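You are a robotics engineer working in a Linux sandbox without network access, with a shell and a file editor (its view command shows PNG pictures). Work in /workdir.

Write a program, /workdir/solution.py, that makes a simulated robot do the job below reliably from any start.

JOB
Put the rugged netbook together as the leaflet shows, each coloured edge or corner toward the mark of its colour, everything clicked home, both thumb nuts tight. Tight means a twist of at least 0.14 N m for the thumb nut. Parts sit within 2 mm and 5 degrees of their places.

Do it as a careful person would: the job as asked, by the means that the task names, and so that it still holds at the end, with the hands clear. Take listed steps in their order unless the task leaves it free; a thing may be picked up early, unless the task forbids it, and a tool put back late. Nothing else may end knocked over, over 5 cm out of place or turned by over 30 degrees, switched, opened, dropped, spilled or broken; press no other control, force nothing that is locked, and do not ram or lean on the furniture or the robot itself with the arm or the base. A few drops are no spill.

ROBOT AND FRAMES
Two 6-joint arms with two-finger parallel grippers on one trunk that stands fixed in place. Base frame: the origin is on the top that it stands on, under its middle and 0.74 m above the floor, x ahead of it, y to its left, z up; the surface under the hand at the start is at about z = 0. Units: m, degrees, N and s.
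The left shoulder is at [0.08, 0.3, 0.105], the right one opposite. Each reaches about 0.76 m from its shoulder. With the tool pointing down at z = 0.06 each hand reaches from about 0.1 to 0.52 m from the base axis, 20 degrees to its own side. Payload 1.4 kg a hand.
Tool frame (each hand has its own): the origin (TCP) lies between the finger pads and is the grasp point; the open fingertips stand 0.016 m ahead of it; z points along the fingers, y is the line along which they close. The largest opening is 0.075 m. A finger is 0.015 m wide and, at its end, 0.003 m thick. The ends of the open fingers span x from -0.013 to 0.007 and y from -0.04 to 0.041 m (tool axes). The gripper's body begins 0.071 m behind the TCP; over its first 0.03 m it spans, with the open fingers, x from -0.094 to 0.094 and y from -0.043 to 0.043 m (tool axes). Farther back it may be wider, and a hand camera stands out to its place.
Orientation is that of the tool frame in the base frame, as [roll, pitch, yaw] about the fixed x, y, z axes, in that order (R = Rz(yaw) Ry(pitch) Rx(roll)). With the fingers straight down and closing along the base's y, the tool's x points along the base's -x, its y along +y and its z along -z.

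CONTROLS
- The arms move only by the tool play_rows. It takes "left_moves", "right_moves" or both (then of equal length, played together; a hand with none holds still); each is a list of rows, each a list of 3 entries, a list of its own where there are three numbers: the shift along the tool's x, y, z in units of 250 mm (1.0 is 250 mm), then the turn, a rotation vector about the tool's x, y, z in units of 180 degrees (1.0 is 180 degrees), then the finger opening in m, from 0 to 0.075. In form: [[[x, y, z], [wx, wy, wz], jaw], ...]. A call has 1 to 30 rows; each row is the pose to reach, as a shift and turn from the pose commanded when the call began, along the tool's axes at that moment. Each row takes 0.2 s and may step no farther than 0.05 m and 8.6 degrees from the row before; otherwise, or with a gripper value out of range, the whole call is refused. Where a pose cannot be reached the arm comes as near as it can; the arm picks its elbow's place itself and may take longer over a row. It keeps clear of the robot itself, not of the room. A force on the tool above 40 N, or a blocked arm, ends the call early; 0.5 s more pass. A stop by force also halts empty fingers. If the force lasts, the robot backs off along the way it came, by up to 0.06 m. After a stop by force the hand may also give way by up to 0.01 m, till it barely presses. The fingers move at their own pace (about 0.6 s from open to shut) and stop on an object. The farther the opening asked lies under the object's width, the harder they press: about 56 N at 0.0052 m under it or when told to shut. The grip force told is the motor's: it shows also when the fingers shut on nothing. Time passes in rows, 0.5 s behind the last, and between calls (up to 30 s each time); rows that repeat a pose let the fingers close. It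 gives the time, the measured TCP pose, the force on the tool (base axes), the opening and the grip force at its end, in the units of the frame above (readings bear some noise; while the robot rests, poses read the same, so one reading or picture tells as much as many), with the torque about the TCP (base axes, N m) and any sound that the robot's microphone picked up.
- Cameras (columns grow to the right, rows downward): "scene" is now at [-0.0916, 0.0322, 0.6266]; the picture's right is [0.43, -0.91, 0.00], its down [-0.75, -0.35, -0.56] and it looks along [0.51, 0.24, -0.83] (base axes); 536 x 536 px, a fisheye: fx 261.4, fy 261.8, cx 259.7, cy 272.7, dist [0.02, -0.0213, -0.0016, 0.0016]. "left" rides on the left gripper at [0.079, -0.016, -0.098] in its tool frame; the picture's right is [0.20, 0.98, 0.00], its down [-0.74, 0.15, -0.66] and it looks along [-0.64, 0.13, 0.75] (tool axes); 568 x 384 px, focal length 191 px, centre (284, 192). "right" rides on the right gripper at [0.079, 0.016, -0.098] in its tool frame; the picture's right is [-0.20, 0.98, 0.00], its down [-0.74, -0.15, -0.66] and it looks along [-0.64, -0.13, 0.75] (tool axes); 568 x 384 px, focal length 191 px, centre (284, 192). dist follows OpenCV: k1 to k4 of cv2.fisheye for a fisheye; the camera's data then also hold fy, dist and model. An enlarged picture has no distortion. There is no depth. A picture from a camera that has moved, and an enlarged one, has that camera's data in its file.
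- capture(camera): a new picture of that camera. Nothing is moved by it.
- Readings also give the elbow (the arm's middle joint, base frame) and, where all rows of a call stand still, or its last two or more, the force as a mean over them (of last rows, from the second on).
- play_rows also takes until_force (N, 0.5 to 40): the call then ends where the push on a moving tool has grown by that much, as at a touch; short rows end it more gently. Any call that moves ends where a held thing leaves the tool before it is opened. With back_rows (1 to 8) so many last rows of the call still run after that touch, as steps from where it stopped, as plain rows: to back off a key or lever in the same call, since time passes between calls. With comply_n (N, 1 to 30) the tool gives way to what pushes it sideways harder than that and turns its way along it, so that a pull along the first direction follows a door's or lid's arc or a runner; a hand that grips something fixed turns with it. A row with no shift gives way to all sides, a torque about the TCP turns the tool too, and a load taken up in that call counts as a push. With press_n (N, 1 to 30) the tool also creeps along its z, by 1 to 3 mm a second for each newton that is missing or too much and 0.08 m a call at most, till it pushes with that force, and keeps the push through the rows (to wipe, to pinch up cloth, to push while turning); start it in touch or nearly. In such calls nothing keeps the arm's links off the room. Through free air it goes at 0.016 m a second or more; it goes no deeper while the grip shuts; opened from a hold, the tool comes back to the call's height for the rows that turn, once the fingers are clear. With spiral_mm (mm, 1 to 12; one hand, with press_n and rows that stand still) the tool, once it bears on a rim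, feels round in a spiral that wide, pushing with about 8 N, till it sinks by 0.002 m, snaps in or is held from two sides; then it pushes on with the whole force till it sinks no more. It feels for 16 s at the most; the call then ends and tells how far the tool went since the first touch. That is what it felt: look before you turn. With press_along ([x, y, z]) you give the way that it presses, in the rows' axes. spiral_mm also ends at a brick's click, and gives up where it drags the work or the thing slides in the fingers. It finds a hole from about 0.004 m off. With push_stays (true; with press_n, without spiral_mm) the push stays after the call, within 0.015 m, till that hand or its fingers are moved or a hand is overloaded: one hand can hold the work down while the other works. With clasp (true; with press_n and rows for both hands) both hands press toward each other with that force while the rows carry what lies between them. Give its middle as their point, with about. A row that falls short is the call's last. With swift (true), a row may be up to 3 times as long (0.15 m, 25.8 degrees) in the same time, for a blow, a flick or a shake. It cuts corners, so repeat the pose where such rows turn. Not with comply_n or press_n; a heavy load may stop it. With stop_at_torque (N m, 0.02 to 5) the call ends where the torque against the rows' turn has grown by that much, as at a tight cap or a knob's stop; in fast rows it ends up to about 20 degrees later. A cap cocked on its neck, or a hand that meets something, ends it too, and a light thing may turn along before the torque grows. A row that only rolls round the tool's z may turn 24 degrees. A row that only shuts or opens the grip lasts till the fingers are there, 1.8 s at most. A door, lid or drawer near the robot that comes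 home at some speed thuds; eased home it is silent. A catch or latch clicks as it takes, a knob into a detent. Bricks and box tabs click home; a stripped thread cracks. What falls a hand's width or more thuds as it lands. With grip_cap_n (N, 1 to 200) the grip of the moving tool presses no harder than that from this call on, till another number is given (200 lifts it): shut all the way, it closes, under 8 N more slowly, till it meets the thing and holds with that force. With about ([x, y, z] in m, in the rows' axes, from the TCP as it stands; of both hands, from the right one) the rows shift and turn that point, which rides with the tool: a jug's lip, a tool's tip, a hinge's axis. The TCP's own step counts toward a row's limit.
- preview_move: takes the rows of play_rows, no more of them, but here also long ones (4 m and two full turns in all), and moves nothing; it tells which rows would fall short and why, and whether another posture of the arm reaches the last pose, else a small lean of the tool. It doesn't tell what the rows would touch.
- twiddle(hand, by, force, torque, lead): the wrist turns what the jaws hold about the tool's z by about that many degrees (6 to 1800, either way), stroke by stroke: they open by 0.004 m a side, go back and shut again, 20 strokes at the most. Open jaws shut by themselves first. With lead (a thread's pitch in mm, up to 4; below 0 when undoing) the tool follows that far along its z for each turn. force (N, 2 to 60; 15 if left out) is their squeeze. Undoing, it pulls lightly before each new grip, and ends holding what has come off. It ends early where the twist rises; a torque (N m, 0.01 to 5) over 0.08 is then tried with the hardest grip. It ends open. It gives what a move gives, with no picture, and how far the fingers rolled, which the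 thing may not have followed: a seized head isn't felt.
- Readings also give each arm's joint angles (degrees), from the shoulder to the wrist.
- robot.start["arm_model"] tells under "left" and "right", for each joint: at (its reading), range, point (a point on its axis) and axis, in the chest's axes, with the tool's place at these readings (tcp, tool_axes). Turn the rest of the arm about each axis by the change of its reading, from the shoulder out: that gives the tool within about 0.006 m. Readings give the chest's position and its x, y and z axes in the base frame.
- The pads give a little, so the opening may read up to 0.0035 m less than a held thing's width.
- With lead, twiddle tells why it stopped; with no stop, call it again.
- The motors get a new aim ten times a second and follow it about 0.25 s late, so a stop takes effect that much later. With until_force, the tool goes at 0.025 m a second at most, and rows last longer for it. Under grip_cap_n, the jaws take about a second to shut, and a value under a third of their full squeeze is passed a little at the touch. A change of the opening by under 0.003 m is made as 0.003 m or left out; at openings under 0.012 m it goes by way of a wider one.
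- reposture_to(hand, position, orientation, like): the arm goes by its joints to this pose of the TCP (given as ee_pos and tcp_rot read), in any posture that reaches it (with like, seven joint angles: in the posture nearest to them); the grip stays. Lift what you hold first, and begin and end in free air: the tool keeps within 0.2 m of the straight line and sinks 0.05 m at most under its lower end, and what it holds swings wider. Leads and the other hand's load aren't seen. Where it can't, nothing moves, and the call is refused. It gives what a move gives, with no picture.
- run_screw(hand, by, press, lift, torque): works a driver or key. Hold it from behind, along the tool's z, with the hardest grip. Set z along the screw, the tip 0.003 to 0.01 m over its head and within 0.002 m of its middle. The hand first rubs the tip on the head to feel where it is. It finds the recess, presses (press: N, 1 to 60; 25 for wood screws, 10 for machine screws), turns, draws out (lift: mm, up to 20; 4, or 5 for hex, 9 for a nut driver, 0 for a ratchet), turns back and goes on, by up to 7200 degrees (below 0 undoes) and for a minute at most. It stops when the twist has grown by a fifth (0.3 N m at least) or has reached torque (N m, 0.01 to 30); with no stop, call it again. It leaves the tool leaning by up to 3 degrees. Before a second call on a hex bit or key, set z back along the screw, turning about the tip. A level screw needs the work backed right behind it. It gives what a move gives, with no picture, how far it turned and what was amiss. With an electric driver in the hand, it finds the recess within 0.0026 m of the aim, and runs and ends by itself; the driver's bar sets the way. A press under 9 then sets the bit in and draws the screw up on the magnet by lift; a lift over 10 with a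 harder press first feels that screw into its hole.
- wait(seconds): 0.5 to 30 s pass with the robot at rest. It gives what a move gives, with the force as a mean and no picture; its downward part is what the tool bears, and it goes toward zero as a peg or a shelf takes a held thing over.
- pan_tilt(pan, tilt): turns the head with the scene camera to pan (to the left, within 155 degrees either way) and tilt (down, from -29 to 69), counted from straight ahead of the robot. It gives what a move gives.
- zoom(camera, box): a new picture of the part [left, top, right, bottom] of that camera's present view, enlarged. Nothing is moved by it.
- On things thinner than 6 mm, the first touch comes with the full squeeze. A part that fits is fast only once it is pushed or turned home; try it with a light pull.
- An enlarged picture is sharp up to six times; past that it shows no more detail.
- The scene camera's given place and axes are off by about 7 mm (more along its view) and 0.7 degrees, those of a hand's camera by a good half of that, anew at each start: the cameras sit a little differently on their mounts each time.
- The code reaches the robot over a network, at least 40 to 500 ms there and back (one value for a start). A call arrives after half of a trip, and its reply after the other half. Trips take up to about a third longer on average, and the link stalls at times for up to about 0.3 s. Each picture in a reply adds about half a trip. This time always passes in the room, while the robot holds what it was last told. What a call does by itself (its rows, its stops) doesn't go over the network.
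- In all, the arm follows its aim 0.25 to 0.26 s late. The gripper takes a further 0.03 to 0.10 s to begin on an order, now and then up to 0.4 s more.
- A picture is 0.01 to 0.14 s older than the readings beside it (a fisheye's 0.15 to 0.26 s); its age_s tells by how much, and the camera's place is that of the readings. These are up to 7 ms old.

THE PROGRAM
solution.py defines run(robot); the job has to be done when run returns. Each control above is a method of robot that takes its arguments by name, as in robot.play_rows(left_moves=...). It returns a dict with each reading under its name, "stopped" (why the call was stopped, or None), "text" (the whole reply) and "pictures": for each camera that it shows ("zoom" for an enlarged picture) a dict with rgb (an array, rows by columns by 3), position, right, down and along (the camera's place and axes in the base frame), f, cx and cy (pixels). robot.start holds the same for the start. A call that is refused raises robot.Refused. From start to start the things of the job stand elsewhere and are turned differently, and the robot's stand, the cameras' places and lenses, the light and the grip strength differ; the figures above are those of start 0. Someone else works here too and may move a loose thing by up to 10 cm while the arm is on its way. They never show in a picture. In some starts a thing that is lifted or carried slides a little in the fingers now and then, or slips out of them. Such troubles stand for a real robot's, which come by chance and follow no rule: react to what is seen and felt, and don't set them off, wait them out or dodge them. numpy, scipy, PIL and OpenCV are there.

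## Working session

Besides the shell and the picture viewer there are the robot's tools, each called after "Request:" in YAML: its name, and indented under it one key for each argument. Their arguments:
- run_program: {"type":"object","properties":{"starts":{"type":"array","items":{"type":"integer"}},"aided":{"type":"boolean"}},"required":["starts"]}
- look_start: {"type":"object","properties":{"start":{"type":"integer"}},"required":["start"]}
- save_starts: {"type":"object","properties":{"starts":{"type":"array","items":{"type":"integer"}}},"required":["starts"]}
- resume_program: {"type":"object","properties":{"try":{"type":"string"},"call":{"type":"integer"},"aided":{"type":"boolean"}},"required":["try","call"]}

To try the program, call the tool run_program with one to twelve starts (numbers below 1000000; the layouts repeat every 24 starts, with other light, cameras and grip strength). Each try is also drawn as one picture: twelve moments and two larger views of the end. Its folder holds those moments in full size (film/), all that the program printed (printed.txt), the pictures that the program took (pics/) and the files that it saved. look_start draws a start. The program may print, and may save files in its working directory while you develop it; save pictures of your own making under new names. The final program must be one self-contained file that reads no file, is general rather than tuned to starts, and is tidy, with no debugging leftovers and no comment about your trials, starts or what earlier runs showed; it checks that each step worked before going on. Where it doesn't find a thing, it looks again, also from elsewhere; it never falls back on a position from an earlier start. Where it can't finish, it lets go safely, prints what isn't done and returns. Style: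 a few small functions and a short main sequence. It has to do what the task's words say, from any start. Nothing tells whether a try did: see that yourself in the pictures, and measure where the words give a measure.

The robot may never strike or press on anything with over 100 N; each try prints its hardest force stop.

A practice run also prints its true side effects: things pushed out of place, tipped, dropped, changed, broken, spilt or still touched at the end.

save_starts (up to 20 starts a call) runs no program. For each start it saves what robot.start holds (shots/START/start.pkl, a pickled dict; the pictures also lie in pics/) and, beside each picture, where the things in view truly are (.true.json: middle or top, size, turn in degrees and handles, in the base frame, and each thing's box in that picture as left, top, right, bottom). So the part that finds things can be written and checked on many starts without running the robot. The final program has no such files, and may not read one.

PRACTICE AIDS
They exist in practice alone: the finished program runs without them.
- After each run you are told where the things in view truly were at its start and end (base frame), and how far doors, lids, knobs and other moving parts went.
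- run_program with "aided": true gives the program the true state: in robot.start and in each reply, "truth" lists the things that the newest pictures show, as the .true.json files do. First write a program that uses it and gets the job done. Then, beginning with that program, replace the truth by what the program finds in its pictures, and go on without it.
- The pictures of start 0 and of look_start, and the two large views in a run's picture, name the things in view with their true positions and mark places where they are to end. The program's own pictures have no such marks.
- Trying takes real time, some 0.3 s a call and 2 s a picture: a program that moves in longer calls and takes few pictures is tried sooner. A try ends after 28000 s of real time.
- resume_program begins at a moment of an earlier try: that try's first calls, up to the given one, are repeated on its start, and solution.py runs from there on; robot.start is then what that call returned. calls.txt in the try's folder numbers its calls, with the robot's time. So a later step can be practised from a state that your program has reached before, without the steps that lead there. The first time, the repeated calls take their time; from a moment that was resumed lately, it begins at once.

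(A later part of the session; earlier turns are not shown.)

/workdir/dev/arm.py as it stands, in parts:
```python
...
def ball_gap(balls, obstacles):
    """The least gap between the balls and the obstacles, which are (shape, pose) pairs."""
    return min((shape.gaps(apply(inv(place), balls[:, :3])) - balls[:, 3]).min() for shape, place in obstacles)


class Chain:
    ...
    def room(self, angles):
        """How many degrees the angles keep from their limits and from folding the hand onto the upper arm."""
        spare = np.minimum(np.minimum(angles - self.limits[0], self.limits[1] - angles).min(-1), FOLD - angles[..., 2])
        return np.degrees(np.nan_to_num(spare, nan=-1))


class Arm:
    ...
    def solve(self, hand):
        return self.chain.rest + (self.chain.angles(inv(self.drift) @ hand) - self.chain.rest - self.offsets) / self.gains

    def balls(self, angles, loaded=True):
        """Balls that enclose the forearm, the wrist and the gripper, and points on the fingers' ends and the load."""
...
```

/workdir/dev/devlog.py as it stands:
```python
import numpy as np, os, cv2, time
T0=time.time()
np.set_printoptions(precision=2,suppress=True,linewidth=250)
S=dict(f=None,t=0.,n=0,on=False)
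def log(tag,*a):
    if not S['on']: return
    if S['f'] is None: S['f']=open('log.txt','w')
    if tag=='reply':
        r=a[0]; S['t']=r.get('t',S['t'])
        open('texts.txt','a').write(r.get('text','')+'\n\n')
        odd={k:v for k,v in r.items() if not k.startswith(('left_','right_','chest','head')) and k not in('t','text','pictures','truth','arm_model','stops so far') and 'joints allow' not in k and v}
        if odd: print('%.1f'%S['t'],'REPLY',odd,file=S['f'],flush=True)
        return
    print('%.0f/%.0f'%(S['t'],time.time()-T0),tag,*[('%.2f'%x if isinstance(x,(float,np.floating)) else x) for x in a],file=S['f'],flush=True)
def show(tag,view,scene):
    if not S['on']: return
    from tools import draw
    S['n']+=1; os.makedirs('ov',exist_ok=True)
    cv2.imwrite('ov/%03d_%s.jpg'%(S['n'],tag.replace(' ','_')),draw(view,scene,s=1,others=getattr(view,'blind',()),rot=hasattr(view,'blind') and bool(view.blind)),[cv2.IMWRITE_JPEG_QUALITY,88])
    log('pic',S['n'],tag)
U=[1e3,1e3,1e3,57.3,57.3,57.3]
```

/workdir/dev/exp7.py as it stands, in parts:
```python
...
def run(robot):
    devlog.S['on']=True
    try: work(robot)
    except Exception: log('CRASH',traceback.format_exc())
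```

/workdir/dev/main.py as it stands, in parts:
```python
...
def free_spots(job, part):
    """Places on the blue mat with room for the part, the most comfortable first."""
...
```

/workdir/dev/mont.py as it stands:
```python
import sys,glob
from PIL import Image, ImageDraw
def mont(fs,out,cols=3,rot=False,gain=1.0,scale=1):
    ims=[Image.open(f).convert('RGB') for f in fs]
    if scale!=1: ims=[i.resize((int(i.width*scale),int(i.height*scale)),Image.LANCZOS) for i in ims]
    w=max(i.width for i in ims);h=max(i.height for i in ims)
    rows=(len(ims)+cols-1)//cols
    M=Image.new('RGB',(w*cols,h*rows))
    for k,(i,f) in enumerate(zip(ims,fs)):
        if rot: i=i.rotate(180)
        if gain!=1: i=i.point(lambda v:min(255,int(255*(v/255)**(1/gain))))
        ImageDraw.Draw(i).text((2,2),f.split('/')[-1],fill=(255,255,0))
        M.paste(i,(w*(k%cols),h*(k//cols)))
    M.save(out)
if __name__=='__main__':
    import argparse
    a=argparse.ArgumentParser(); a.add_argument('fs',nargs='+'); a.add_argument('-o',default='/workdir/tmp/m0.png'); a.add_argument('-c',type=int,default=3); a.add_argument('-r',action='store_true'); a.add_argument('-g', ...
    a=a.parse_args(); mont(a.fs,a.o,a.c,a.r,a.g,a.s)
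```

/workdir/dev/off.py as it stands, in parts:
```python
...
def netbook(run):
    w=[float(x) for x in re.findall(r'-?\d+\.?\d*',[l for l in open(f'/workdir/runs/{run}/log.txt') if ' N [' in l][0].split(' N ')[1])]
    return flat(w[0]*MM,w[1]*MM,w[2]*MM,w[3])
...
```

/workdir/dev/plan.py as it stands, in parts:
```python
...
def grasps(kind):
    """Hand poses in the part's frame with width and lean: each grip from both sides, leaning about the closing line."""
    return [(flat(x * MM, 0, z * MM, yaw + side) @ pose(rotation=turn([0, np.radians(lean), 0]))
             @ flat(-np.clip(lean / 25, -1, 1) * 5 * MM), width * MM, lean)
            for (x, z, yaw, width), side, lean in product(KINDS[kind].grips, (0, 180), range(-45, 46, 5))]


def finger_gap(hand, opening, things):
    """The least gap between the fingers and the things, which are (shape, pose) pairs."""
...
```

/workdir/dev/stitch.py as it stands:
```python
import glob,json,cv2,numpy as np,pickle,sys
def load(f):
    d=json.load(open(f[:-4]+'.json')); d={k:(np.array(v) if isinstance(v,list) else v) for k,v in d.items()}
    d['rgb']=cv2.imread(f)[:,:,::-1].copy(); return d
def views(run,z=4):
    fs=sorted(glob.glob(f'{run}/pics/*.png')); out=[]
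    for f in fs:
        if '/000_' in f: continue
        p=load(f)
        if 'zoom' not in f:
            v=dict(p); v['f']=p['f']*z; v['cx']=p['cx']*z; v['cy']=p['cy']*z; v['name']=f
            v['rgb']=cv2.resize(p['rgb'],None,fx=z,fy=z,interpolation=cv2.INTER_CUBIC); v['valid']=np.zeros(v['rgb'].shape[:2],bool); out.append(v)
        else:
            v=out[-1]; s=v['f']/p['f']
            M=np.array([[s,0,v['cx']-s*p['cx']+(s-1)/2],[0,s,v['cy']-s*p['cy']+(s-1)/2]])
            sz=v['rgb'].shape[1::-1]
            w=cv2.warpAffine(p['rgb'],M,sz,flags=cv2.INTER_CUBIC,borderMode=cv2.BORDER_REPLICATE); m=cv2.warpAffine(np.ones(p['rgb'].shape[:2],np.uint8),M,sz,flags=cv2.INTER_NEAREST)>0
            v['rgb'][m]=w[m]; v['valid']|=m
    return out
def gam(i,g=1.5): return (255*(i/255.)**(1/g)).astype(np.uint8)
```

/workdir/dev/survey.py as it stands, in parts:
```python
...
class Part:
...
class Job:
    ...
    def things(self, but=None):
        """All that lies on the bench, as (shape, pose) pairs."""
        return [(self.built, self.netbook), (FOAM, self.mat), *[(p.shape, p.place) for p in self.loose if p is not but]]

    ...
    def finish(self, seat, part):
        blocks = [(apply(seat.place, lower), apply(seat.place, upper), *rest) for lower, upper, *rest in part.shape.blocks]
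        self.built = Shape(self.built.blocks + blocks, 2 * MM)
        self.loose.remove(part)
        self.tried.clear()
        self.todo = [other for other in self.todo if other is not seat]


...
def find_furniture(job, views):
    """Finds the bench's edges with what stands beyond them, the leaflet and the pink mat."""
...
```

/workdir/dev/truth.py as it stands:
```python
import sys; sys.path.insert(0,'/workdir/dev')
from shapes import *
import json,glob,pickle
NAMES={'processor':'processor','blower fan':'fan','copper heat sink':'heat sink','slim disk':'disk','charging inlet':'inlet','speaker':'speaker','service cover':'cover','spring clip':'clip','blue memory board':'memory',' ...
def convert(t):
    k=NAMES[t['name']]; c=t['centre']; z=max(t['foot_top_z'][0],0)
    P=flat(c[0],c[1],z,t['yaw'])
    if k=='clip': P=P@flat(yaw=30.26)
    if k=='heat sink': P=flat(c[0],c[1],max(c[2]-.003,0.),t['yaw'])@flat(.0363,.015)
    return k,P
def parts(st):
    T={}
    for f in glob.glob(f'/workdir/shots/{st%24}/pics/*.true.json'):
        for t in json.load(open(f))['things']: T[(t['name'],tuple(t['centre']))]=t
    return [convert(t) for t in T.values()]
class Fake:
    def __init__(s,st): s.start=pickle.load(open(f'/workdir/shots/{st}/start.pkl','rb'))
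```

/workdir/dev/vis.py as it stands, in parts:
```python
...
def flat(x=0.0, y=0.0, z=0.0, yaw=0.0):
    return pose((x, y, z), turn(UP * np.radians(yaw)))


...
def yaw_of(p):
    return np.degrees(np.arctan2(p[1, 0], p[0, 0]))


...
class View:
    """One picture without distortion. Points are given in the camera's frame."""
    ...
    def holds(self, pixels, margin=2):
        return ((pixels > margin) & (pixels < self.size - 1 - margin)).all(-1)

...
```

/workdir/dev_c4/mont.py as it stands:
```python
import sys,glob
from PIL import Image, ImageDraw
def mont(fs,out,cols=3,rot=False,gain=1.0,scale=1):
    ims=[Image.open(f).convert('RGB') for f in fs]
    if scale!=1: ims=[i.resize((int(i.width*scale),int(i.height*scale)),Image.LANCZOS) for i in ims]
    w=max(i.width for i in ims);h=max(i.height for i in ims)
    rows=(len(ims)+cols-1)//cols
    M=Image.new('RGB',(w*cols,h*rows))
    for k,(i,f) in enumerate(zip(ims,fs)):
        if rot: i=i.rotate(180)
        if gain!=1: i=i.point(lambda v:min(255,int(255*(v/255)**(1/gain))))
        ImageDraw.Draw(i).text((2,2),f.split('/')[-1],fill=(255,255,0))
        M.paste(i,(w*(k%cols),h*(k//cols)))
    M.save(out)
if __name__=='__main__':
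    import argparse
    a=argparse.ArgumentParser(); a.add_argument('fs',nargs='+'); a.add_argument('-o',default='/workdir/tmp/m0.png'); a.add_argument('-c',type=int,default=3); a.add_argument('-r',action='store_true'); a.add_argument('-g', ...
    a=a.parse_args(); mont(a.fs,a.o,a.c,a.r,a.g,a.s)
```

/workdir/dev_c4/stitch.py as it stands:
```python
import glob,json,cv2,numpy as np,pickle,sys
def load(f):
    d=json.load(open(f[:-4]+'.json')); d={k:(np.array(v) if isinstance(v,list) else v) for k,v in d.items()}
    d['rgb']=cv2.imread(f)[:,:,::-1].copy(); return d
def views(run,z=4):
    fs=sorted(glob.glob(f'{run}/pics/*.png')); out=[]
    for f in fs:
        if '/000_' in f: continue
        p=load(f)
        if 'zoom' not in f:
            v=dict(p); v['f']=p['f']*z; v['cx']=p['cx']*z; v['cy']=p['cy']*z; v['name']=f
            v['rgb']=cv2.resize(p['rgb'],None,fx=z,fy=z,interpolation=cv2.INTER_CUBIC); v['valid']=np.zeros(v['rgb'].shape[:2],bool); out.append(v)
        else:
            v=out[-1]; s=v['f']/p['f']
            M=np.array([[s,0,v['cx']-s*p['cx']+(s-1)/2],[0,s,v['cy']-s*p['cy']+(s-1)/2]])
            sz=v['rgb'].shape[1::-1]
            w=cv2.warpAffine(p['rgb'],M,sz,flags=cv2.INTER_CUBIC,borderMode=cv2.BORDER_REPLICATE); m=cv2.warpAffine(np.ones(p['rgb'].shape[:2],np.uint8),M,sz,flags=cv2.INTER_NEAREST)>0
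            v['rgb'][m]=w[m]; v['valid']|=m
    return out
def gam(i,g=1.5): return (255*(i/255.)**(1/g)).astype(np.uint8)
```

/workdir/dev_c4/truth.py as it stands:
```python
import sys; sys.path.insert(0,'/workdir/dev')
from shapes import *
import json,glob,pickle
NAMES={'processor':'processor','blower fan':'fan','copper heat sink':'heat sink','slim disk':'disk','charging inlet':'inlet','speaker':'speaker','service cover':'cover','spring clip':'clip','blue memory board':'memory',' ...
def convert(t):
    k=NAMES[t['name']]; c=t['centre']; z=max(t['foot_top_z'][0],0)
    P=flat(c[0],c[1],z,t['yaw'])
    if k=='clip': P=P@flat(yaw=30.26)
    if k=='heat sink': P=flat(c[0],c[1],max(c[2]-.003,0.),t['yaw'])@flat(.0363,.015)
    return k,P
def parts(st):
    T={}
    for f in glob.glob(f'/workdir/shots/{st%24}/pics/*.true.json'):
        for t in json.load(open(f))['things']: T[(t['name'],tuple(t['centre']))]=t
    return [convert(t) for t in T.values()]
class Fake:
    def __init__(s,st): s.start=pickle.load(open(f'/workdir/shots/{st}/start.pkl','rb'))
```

```bash
cd /workdir; python dev/mont.py runs/021_start0/ov/045_nofind.jpg runs/021_start0/ov/046_nofind.jpg runs/021_start0/ov/021_inspect.jpg runs/021_start0/ov/020_held.jpg -s 1.0; grep " furniture\| found foot" runs/021_start0/log.txt; awk -F/ '$1>=761 && $1<=795' runs/021_start0/log.txt | grep -v " move " | cut -c1-120; cat dev/t_plan.py; cat dev/t_survey.py; grep -h "align 0" runs/021_start18/log.txt | head
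```

```text
14/51 furniture 716.00 702.00 -458.00 [528.   145.03] [ 246.46 -163.69] 7.13
120/145 furniture 744.00 718.00 -474.00 [548.   147.77] [ 261.69 -171.33] 6.71
120/177 found foot 1.45 [162.54 287.21  -0.  ] 0.15
120/177 found foot 1.43 [566.25 507.24  -0.  ] -0.00
120/177 found foot 1.37 [322.54 334.67  -0.  ] -0.01
241/318 found foot 1.38 [576.27 490.57   0.  ] -0.02
761/964 register 0.90 [ 0.51  0.95  0.47  0.27 -0.07 -0.05]
761/964 inspect foot 0.93 [ 0.44  0.17 -0.33 -0.5   0.48  0.  ]
761/964 pic 44 inspect
761/964 misfit [ -0.15  -0.75   0.97  -2.1   -0.08 -90.12]
761/964 CHECK foot 0.77 0.97 True
761/965 direct foot 6 38 15.25
761/973 direct foot 6 38 9.49
761/973 direct foot 6 38 13.32
761/979 ===== foot left 18.00 strain 6.23 3.25 lean 20.00
761/980 route 0.80 27
787/1002 search foot 0.03 0.58
787/1002 pic 45 nofind
792/1006 search foot 0.12 0.45
792/1006 pic 46 nofind
792/1007 direct foot 6 38 15.32
792/1015 direct foot 18 38 8.21
792/1015 ===== foot left 18.00 strain 4.96 3.25 lean 20.00
792/1015 route 63.81 4
from truth import *
from plan import *
import time
nets=pickle.load(open('/workdir/tmp/nets.pkl','rb'))
for st in map(int,sys.argv[1:]):
    arms=[Arm(Fake(st),s) for s in('left','right')]; N=nets[st]; N[2,3]=BOARD_HEIGHT; loose=parts(st); fixed=[(BENCH,np.eye(4)),(NETBOOK,N)]; line=[]; t=time.time()
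    for seat in SEATS:
        ends=holds(arms,seat.kind,N@seat.place,fixed,3*MM,lift=(KINDS[seat.kind].proud+2.3)*MM)
        c=[i for i,(k,P) in enumerate(loose) if k==seat.kind]
        tag=seat.kind[:4]
        if c:
            k,P=loose.pop(c[0]); starts=holds(arms,k,P,fixed+[(SHAPES[a],b) for a,b in loose],8*MM)
            pr=easiest(starts,ends); lean=lambda h:round(np.degrees(np.arccos(min(1,h.hand[2,2]))))
            if pr: line.append(f'{tag}:{pr[0].arm.side[0]}{lean(pr[1])}')
            else: line.append(f'{tag}:**{"".join(sorted({a[0] for a,_ in starts}))}>{"".join(sorted({a[0] for a,_ in ends}))}')
        elif not ends: line.append(tag+':NOEND')
        fixed.append((SHAPES[seat.kind],N@seat.place))
    print(st,' '.join(line),'%.0fs'%(time.time()-t))
import sys,time
from truth import *
from survey import *
import devlog
from tools import draw
from stitch import gam
devlog.S['on']=True; devlog.S['f']=open('/workdir/tmp/a.txt','w')
run=sys.argv[1]; st=int(run.split('start')[-1])
job=Job(Fake(st%24)); V=[View(t) for t in pickle.load(open(run+'/tiles.pkl','rb'))]
for v in V: v.place,v.blind=v.told,[]
job.netbook=pickle.load(open('/workdir/tmp/nets.pkl','rb'))[st%24]; job.netbook[2,3]=BOARD_HEIGHT
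best=max([(sight_netbook(job,v,.04,range(-4,5,2)),v) for v in (V[1],V[2],V[5],V[4])],key=lambda f:f[0][1]-1e6*np.trace(f[0][2][:3,:3])*.01); f=best[1].place@best[0][0]; job.netbook=flat(*f[:2,3],BOARD_HEIGHT,yaw_of(f))
t=time.time(); find_furniture(job,V); find_parts(job,V); print('time',time.time()-t,'lacking',[(k,job.lacking(k)) for k in SHAPES if job.lacking(k)])
T=parts(st)
for p in job.loose:
    d=[(np.linalg.norm(P[:2,3]-p.place[:2,3]),P) for k,P in T if k==p.kind]
    e,P=min(d,key=lambda x:x[0]) if d else (9,None)
    print(p.kind[:5],'%.0f/%.0f'%(e*1e3,(yaw_of(inv(P)@p.place)+180/KINDS[p.kind].turns)%(360/KINDS[p.kind].turns)-180/KINDS[p.kind].turns) if e<.04 else '?%s'%(p.place[:2,3]*1e3).round(),end='; ')
print()
ims=[]
for v in V:
    im=gam(v.rgb.astype(np.uint8),1.3)[:,:,::-1].copy()
    for sh,P in [*job.furniture,(HULL,job.netbook),(PINK_MAT,job.mat),*job.things()[1:]]:
        for lo,up,*_ in sh.blocks:
            for a,b in [*zip(up,np.roll(up,1,0)),*zip(lo,np.roll(lo,1,0))]:
                q=apply(inv(v.place)@P,np.linspace(a,b,30)); q=q[q[:,2]>.05]
                if len(q)>1: cv2.polylines(im,[v.pixels(q).round().astype(np.int32)],False,(0,255,255) if sh in SHAPES.values() else (255,0,255),1)
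    ims.append(im)
cv2.imwrite('../tmp/m0.png',np.vstack([np.hstack([ims[i] for i in r]) for r in ((3,2,1),(5,4,0))]))
193/252 align 0 [ 3.1   4.93 -0.    3.19 -1.84 -0.27] above 14.12
212/279 align 0 [ 2.85 -0.95 -0.   -2.1  -3.05 -0.26] above 16.41
223/294 align 0 [ 0.51 -0.03 -0.    0.48  0.47 -0.05] above 3.85
263/340 align 0 [ 5.51 -1.86 -0.   -0.88 -3.39  0.18] above 12.63
277/359 align 0 [-0.66  6.35  0.    0.92 -0.78  0.75] above 22.45
284/369 align 0 [ 0.84  1.39  0.   -0.83 -0.16  0.05] above 4.71
```

View /workdir/tmp/m0.png

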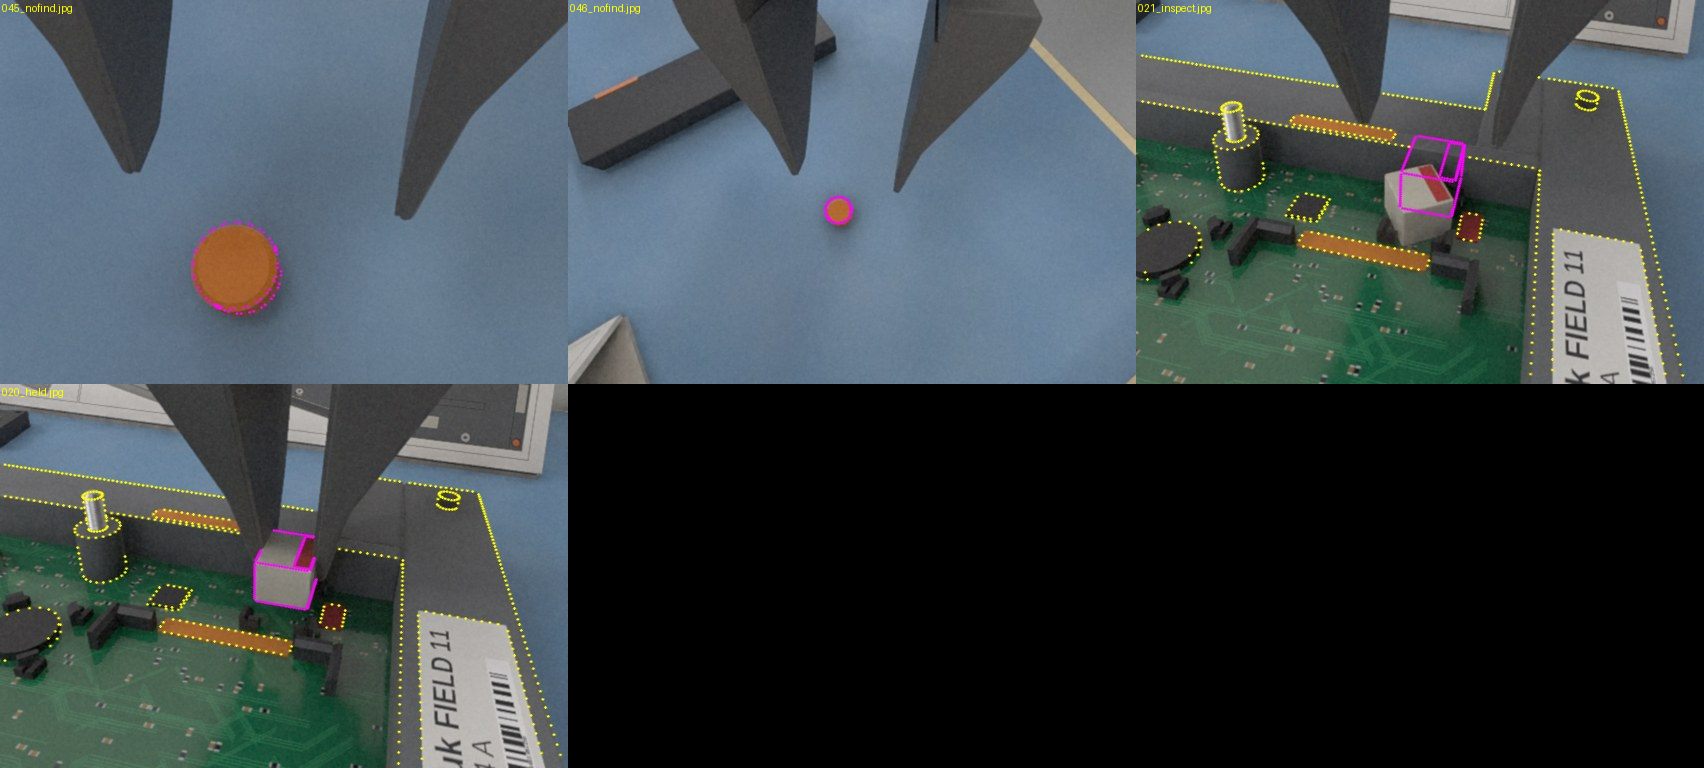

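```bash
cd /workdir/dev; cat >> off.py <<'E'
import truth,devlog,time
def offjob(run):
    st=int(run.split('start')[-1]); job=Job(truth.Fake(st%24)); job.netbook=netbook(run); V=[]
    for rgb,f,c,told,place in pickle.load(open(f'/workdir/runs/{run}/views.pkl','rb')):
        v=View.__new__(View); v.rgb,v.f,v.centre,v.told,v.place,v.blind=rgb.astype(np.float32),f,c,told,place,[]; v.size=np.array(rgb.shape[1::-1]); V.append(v)
    find_furniture(job,V); job.loose=[Part(k,P) for k,P in truth.parts(st)]
    return job,V
E
cat > t_sink.py <<'E'
from off import *
job,V=offjob('021_start8')
for s in SEATS[:2]: job.finish(s,next(p for p in job.loose if p.kind==s.kind))
part=next(p for p in job.loose if p.kind=='heat sink'); seat=SEATS[2]
print(part.place[:3,3],yaw_of(part.place))
starts=holds(job.arms,seat.kind,part.place,job.things(part),8*MM); ends=holds(job.arms,seat.kind,job.netbook@seat.place,job.things(part),3*MM,lift=2.3*MM)
print({k:round(h.strain,1) for k,h in starts.items()}); print({k:round(h.strain,1) for k,h in ends.items()})
t=time.time(); S=free_spots(job,part); print(len(S),time.time()-t)
for spot in S[:12]:
    m=holds(job.arms,part.kind,spot,job.things(part),8*MM); print(spot[:2,3],round(yaw_of(spot)),len(m),len(set(m)&set(starts)),len(set(m)&set(ends)))
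E
python t_sink.py; grep "direct\|found heat" ../runs/021_start8/log.txt
```

```text
[ 0.34 -0.09  0.01] 106.0
{}
{('left', 2): np.float64(7.3), ('left', 3): np.float64(5.8), ('left', 4): np.float64(4.6), ('left', 5): np.float64(3.5), ('left', 6): np.float64(2.7), ('left', 7): np.float64(2.2), ('left', 8): np.float64(1.8), ('left', 9): np.float64(1.7), ('left', 10): np.float64(2.1), ('left', 11): np.float64(2.3), ('left', 12): np.float64(2.8), ('left', 13): np.float64(3.7), ('left', 14): np.float64(4.8), ('left', 26): np.float64(3.4), ('left', 27): np.float64(2.7), ('left', 28): np.float64(2.2), ('left', 29): np.float64(2.1), ('left', 30): np.float64(2.4), ('left', 31): np.float64(2.8), ('left', 32): np.float64(3.6), ('left', 33): np.float64(4.7), ('left', 34): np.float64(6.1), ('left', 35): np.float64(8.1), ('right', 21): np.float64(7.2), ('right', 22): np.float64(6.0), ('right', 23): np.float64(6.0)}
135 3.011115074157715
[ 0.12 -0.  ] -90 23 0 14
[0.15 0.03] -90 22 0 13
[0.12 0.03] -90 23 0 14
[ 0.12 -0.03] 45 19 0 6
[ 0.12 -0.03] -90 23 0 13
[0.15 0.06] -90 19 0 11
[0.12 0.06] -90 22 0 13
[0.12 0.06] -45 20 0 9
[ 0.12 -0.06] -90 23 0 11
[0.12 0.12] 90 21 0 10
[ 0.33 -0.39] 0 12 0 0
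[ 0.33 -0.39] 180 12 0 2
117/198 found heat sink 1.34 [341.2  -93.79   3.  ] 107.03
117/200 direct fan 40 60 3.36
202/287 direct processor 70 31 3.33
246/358 direct heat sink 0 28 None
270/393 direct heat sink 0 28 None
270/422 direct clip 42 74 7.19
382/585 direct battery 18 29 2.82
473/699 direct battery 28 29 3.57
```

```bash
cd /workdir/dev; cat > t_sink.py <<'E'
from off import *
job,V=offjob('021_start8')
part=next(p for p in job.loose if p.kind=='heat sink'); seat=SEATS[2]
print(part.place[:3,3],inv(job.mat)[:2]@part.place[:,3],yaw_of(inv(job.mat)@part.place))
for g,w,lean in grasps('heat sink')[9::19]:
    h=part.place@g
    print([(n,round(float(finger_gap(h,w+8*MM,[t]))*1e3,1)) for n,t in zip(['net','foam']+[p.kind for p in job.loose if p is not part],job.things(part)) if finger_gap(h,w+8*MM,[t])<.009])
    for arm in job.arms:
        a=arm.solve(h); b=arm.balls(a,False)[:-2]; print(arm.side,np.degrees(a),arm.chain.room(a),ball_gap(b,arm.furniture),(b[:,2]-b[:,3]).min(),ball_gap(b[b[:,3]>.01],job.things(part)))
for st in range(20):
    for f in glob.glob(f'/workdir/shots/{st}/pics/*.true.json'):
        T={t['name']:t for t in json.load(open(f))['things']}
        if 'copper heat sink' in T and 'processor' in T:
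            t,p=T['copper heat sink'],T['processor']; P=flat(*p['centre'][:2],0,p['yaw']); k,S=truth.convert(t)
            print(st,(inv(P)@S)[:2,3]*1e3,round(yaw_of(inv(P)@S)),t['tilt'],t['foot_top_z'],t['centre'][2]); break
E
python t_sink.py; python - <<'E'
import cv2,glob
from stitch import gam
im=cv2.imread('/workdir/runs/021_start8/pics/062_right.png')[::-1,::-1]; im2=cv2.imread('/workdir/runs/021_start8/pics/059_right.png')[::-1,::-1]
import numpy as np
cv2.imwrite('/workdir/tmp/m0.png',np.hstack([cv2.resize(gam(im[230:384,250:568].copy(),1.3),None,fx=3,fy=3,interpolation=cv2.INTER_CUBIC),cv2.resize(gam(im2[110:264,330:568].copy(),1.3),None,fx=3,fy=3,interpolation=cv2.INTER_CUBIC)]))
E
```

```text
[ 0.34 -0.09  0.01] [0.05 0.07] 112.17017364501953
[('foam', -3.2)]
left [-52.78  41.05  58.82 -99.87   0.   158.78] -40.7839196475272 0.09173220098018646 0.039500000000000084 0.019050001084804535
right [  42.86   24.     85.77 -109.76    0.     63.14] 31.524911014598445 0.10476317703723907 0.03950000000000008 0.019050001084804535
[('foam', -3.9)]
left [-56.32    nan    nan    nan   0.   -17.68] -57.29577951308232 nan nan nan
right [  28.93   17.72   94.55 -112.27    0.   -102.93] 15.066675517954423 0.11248326003551483 0.039499999999999966 0.042600004851818085
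0 [ 167.67 -178.73] 75 3 [0.0, 0.018] 0.009
1 [ 201.9  -171.37] -171 0 [-0.001, 0.011] 0.005
2 [ 242.01 -269.05] -74 8 [-0.005, 0.018] 0.007
3 [ 241.47 -238.26] 90 2 [-0.005, 0.011] 0.003
4 [ 328.52 -227.67] -26 2 [-0.005, 0.011] 0.003
5 [129.09 -10.05] 174 2 [0.0, 0.015] 0.007
6 [150.78 -89.61] 102 6 [0.0, 0.022] 0.011
7 [ 155.76 -296.7 ] -83 4 [-0.005, 0.016] 0.006
8 [126.53 -12.08] 112 3 [0.0, 0.017] 0.008
9 [ 311.19 -149.22] 64 2 [-0.005, 0.011] 0.003
10 [ 194.36 -271.67] -84 4 [-0.005, 0.016] 0.006
11 [ 309.33 -124.16] 94 2 [-0.005, 0.011] 0.003
12 [ 212.79 -117.22] 47 4 [-0.005, 0.016] 0.006
13 [ 177.38 -113.72] 67 8 [-0.001, 0.02] 0.01
14 [475.17 -32.5 ] 4 2 [-0.005, 0.011] 0.003
15 [ 254.37 -230.83] 38 2 [-0.005, 0.011] 0.003
16 [ 131.23 -284.  ] 172 2 [-0.005, 0.011] 0.003
17 [ 321.78 -221.84] -118 2 [-0.005, 0.011] 0.003
18 [ 253.64 -195.43] -135 2 [-0.005, 0.011] 0.003
19 [ 189.08 -187.04] -93 2 [-0.001, 0.016] 0.007
```

View /workdir/tmp/m0.png

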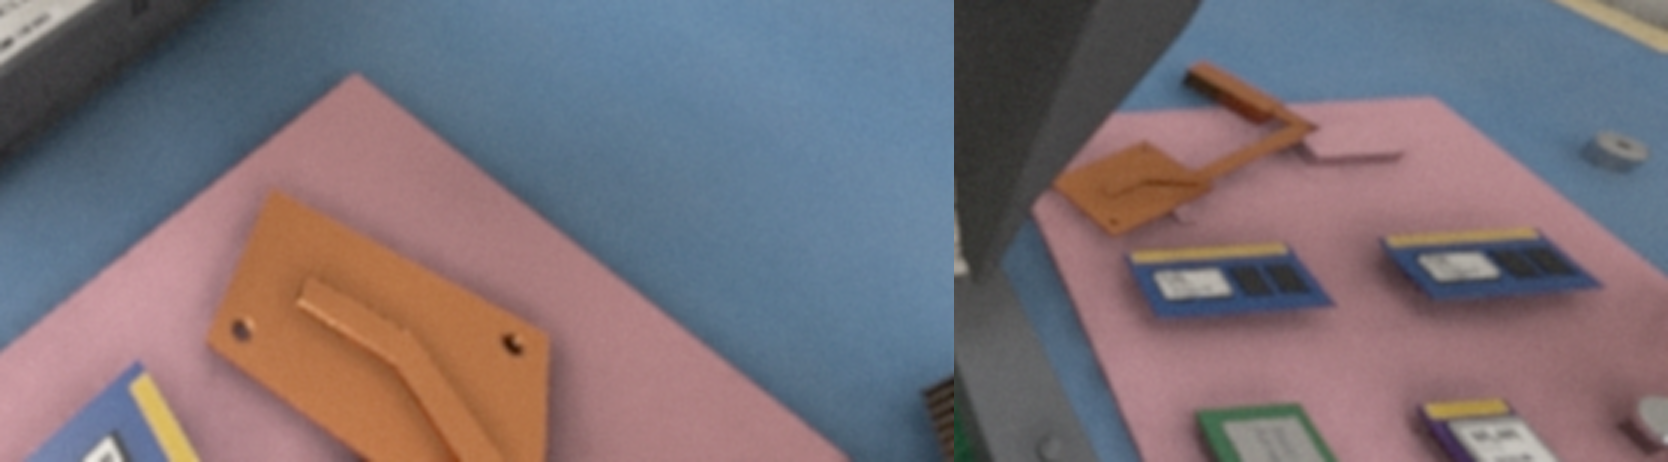

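```bash
cd /workdir; awk -F/ '$1>=611 && $1<=644' runs/021_start1/log.txt | grep " move " | sed 's/, /,/g' | cut -c1-200; awk '/===== clip/{f=1} /===== battery/{f=0} f' runs/021_start8/log.txt | grep -v " move \| route \| align \| pic \|register" | cut -c1-130; awk '/===== nut/{f=1} f' runs/021_start18/log.txt | grep -v " move \| route \| align \| pic \|register" | cut -c1-100 | awk '/ TW /{printf "%s ", $3; next} {print}'
```

```text
616/883 move right 0 [74.56,53.02,23.78,-97.69,5.85,12.91] [0.0,1.6,-7.53,5.99,0.0,0.0] [0.06,0.51,-0.15,0.41,-0.02,-0.08] [0.0,1.0,-1.0,1.0,0.0,0.0] [0.46,1.24,1.05,0.96,0.76,0.74] [0.05,-0.2,0.07,-0
621/892 move right 1 [32.76,0.74,109.52,-122.18,16.1,52.31] [-41.74,-51.77,85.59,-24.07,10.23,39.32] [-0.13,-0.12,-0.5,0.2,-0.01,0.23] [-1.0,1.0,1.0,-1.0,1.0,1.0] [0.46,1.24,1.05,0.96,0.76,0.74] [0.05
624/896 move right 0 [32.89,2.07,111.82,-125.84,16.11,52.18] [0.0,1.21,1.79,-3.46,0.0,0.1] [-0.06,0.45,0.14,-1.17,0.03,0.12] [0.0,1.0,1.0,-1.0,0.0,1.0] [0.47,1.23,0.99,0.94,0.76,0.77] [0.03,-0.22,-0.0
625/898 move right 0 [32.95,2.11,111.68,-124.67,16.08,52.06] [0.0,0.49,0.0,0.0,0.0,0.0] [-0.01,0.47,0.05,-0.02,0.0,0.01] [0.0,1.0,0.0,0.0,0.0,0.0] [0.47,1.23,0.99,0.94,0.76,0.77] [0.03,-0.22,-0.01,-0.
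634/912 move right 0 [33.1,0.84,108.59,-120.19,16.13,52.06] [0.0,-1.51,-2.71,4.27,0.0,0.0] [0.12,0.28,-0.15,0.02,-0.04,-0.08] [0.0,-1.0,-1.0,1.0,0.0,0.0] [0.47,1.23,0.99,0.94,0.76,0.77] [0.03,-0.22,-0
641/917 move right 1 [10.05,11.53,80.13,-91.66,0.0,-0.05] [-22.93,10.98,-28.61,28.55,-16.17,-52.2] [-0.28,0.21,0.07,0.02,0.1,0.28] [-1.0,-1.0,-1.0,1.0,-1.0,-1.0] [0.47,1.23,0.99,0.94,0.76,0.77] [0.03,
644/921 move right 0 [0.0,-40.0,85.0,-135.0,0.0,0.0] [-10.33,-51.32,4.94,-43.32,0.1,0.33] [-0.38,1.37,-0.15,-0.43,-0.02,0.02] [-1.0,-1.0,1.0,-1.0,1.0,1.0] [0.51,1.2,0.98,0.94,0.75,0.73] [-0.01,-0.19,0
270/422 ===== clip right 10.80 strain 2.35 4.85 lean 15.00
302/432 search clip 0.03 0.85
302/432 locate clip 0.87 [ 9.33  2.18 -3.71 -0.   -0.14  0.44] [ 200.3  -253.06    8.29]
304/435 locate clip 0.78 [-0.37 -0.67 -0.59  0.02 -0.07  0.52] [ 200.73 -252.43    7.69]
311/441 gripped [ 0.69 -0.68  0.31 -0.09  0.13 -0.25] 10.00 10.80 55.10
322/463 regauge 0.76 [ 0.57  0.14  1.7  -0.   -2.04  0.05]
330/480 regauge 0.93 [-0.3   0.1   0.4  -0.    1.26 -0.07]
343/505 touch 2.84 depth 3.40
346/512 wiggled 2.33
348/515 pressed 6.00 [-0.49, -0.66, 7.07] False [334.22 168.52  33.16]
349/517 eased 5.54
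349/519 regauge 0.89 [-0.02 -0.04  0.06  0.01  0.22 -0.04]
349/519 misfit [ 2.89 -0.22  5.55 -0.27  0.   -0.05]
349/519 SEATED 0 2.91 5.62 3.40
352/524 regauge 0.89 [0.3  0.01 1.09 0.   0.47 0.  ]
358/538 regauge 0.98 [-0.22 -0.04 -0.15  0.   -0.11 -0.05]
368/555 touch 1.96 depth 3.40
370/558 pressed 6.00 [-3.21, -3.62, 5.09] False [333.92 166.09  29.67]
371/560 eased 2.02
371/561 regauge 0.90 [-0.09  0.   -0.01 -0.    0.46 -0.  ]
371/561 misfit [-0.34 -0.14  2.47  0.27  0.72 -0.01]
371/561 SEATED 1 0.37 2.65 3.40
373/566 pressed 10.00 [1.62, 1.32, 12.12] False [334.37 165.72  29.04]
374/569 pressed 15.00 [-1.1, -1.49, 15.76] False [334.29 164.53  27.43]
376/571 pressed 20.00 [-2.39, -2.39, 20.02] False [333.73 163.45  25.72]
377.0 REPLY {'heard': 'snap'}
377/575 pressed 26.00 [-2.63, -2.81, 25.06] True [332.49 161.81  19.16]
382/584 inspect clip 0.87 [ 0.18  0.84 -0.42  0.01  0.19  0.2 ]
382/584 misfit [   0.54   -0.09   -1.5     1.7    -1.34 -179.8 ]
382/584 CHECK clip 0.60 -1.16 True
382/585 direct battery 18 29 2.82
234/314 ===== nut right 19.60 strain 1.54 3.29 lean 10.00
260/338 search nut 0.03 0.84
260/338 locate nut 0.86 [-4.13 -0.85 -1.34 -0.    0.05 -0.  ] [ 313.64 -311.21   -1.34]
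268/344 gripped [ 0.17 -0.48  0.12  0.24 -0.09 -0.2 ] 18.90 19.60 49.60
277/359 regauge 0.98 [-0.21 -0.02  0.06  0.   -0.17 -0.  ]
284/369 regauge 0.98 [-0.01 -0.05 -0.09  0.01  0.37  0.  ]
291/378 touch 2.75 depth 4.00
295/385 wiggled -0.52
295/387 regauge 0.94 [-0.03 -0.02 -0.06  0.01 -0.05 -0.  ]
295/387 misfit [ 1.41 -0.89  0.13 -0.03  0.52 -0.29]
295/387 SEATED 0 1.67 0.13 4.00
300/393 inspect nut 0.95 [-0.29 -0.09  0.09 -0.03 -0.13 -0.  ]
300/394 STROKE left 231
324/416 inspect nut 1.00 [-1.2   0.03  0.23 -0.03  0.08  0.  ]
324/416 misfit [ 0.4  -0.85  4.46 -0.21  0.43 29.71]
324/416 NUT False 0.94 4.46
0.05 0.07 0.08 0.08 0.08 0.10 465/620 inspect nut 0.97 [ 0.25  0.48 -2.23  1.37  0.13 -0.  ]
465/620 misfit [ 0.37 -0.32  2.23  1.09  0.91 29.71]
465/620 NUT False 0.49 2.23
0.08 0.06 0.06 0.07 0.07 0.06 0.05 0.10 0.08 0.42 570/767 inspect nut 0.89 [-0.78 -0.57 -1.36 -0.42  0.48  0.  ]
570/767 misfit [-0.05 -1.18  0.87  0.55  1.27 29.71]
570/767 NUT True 1.19 0.87
580/775 END
```

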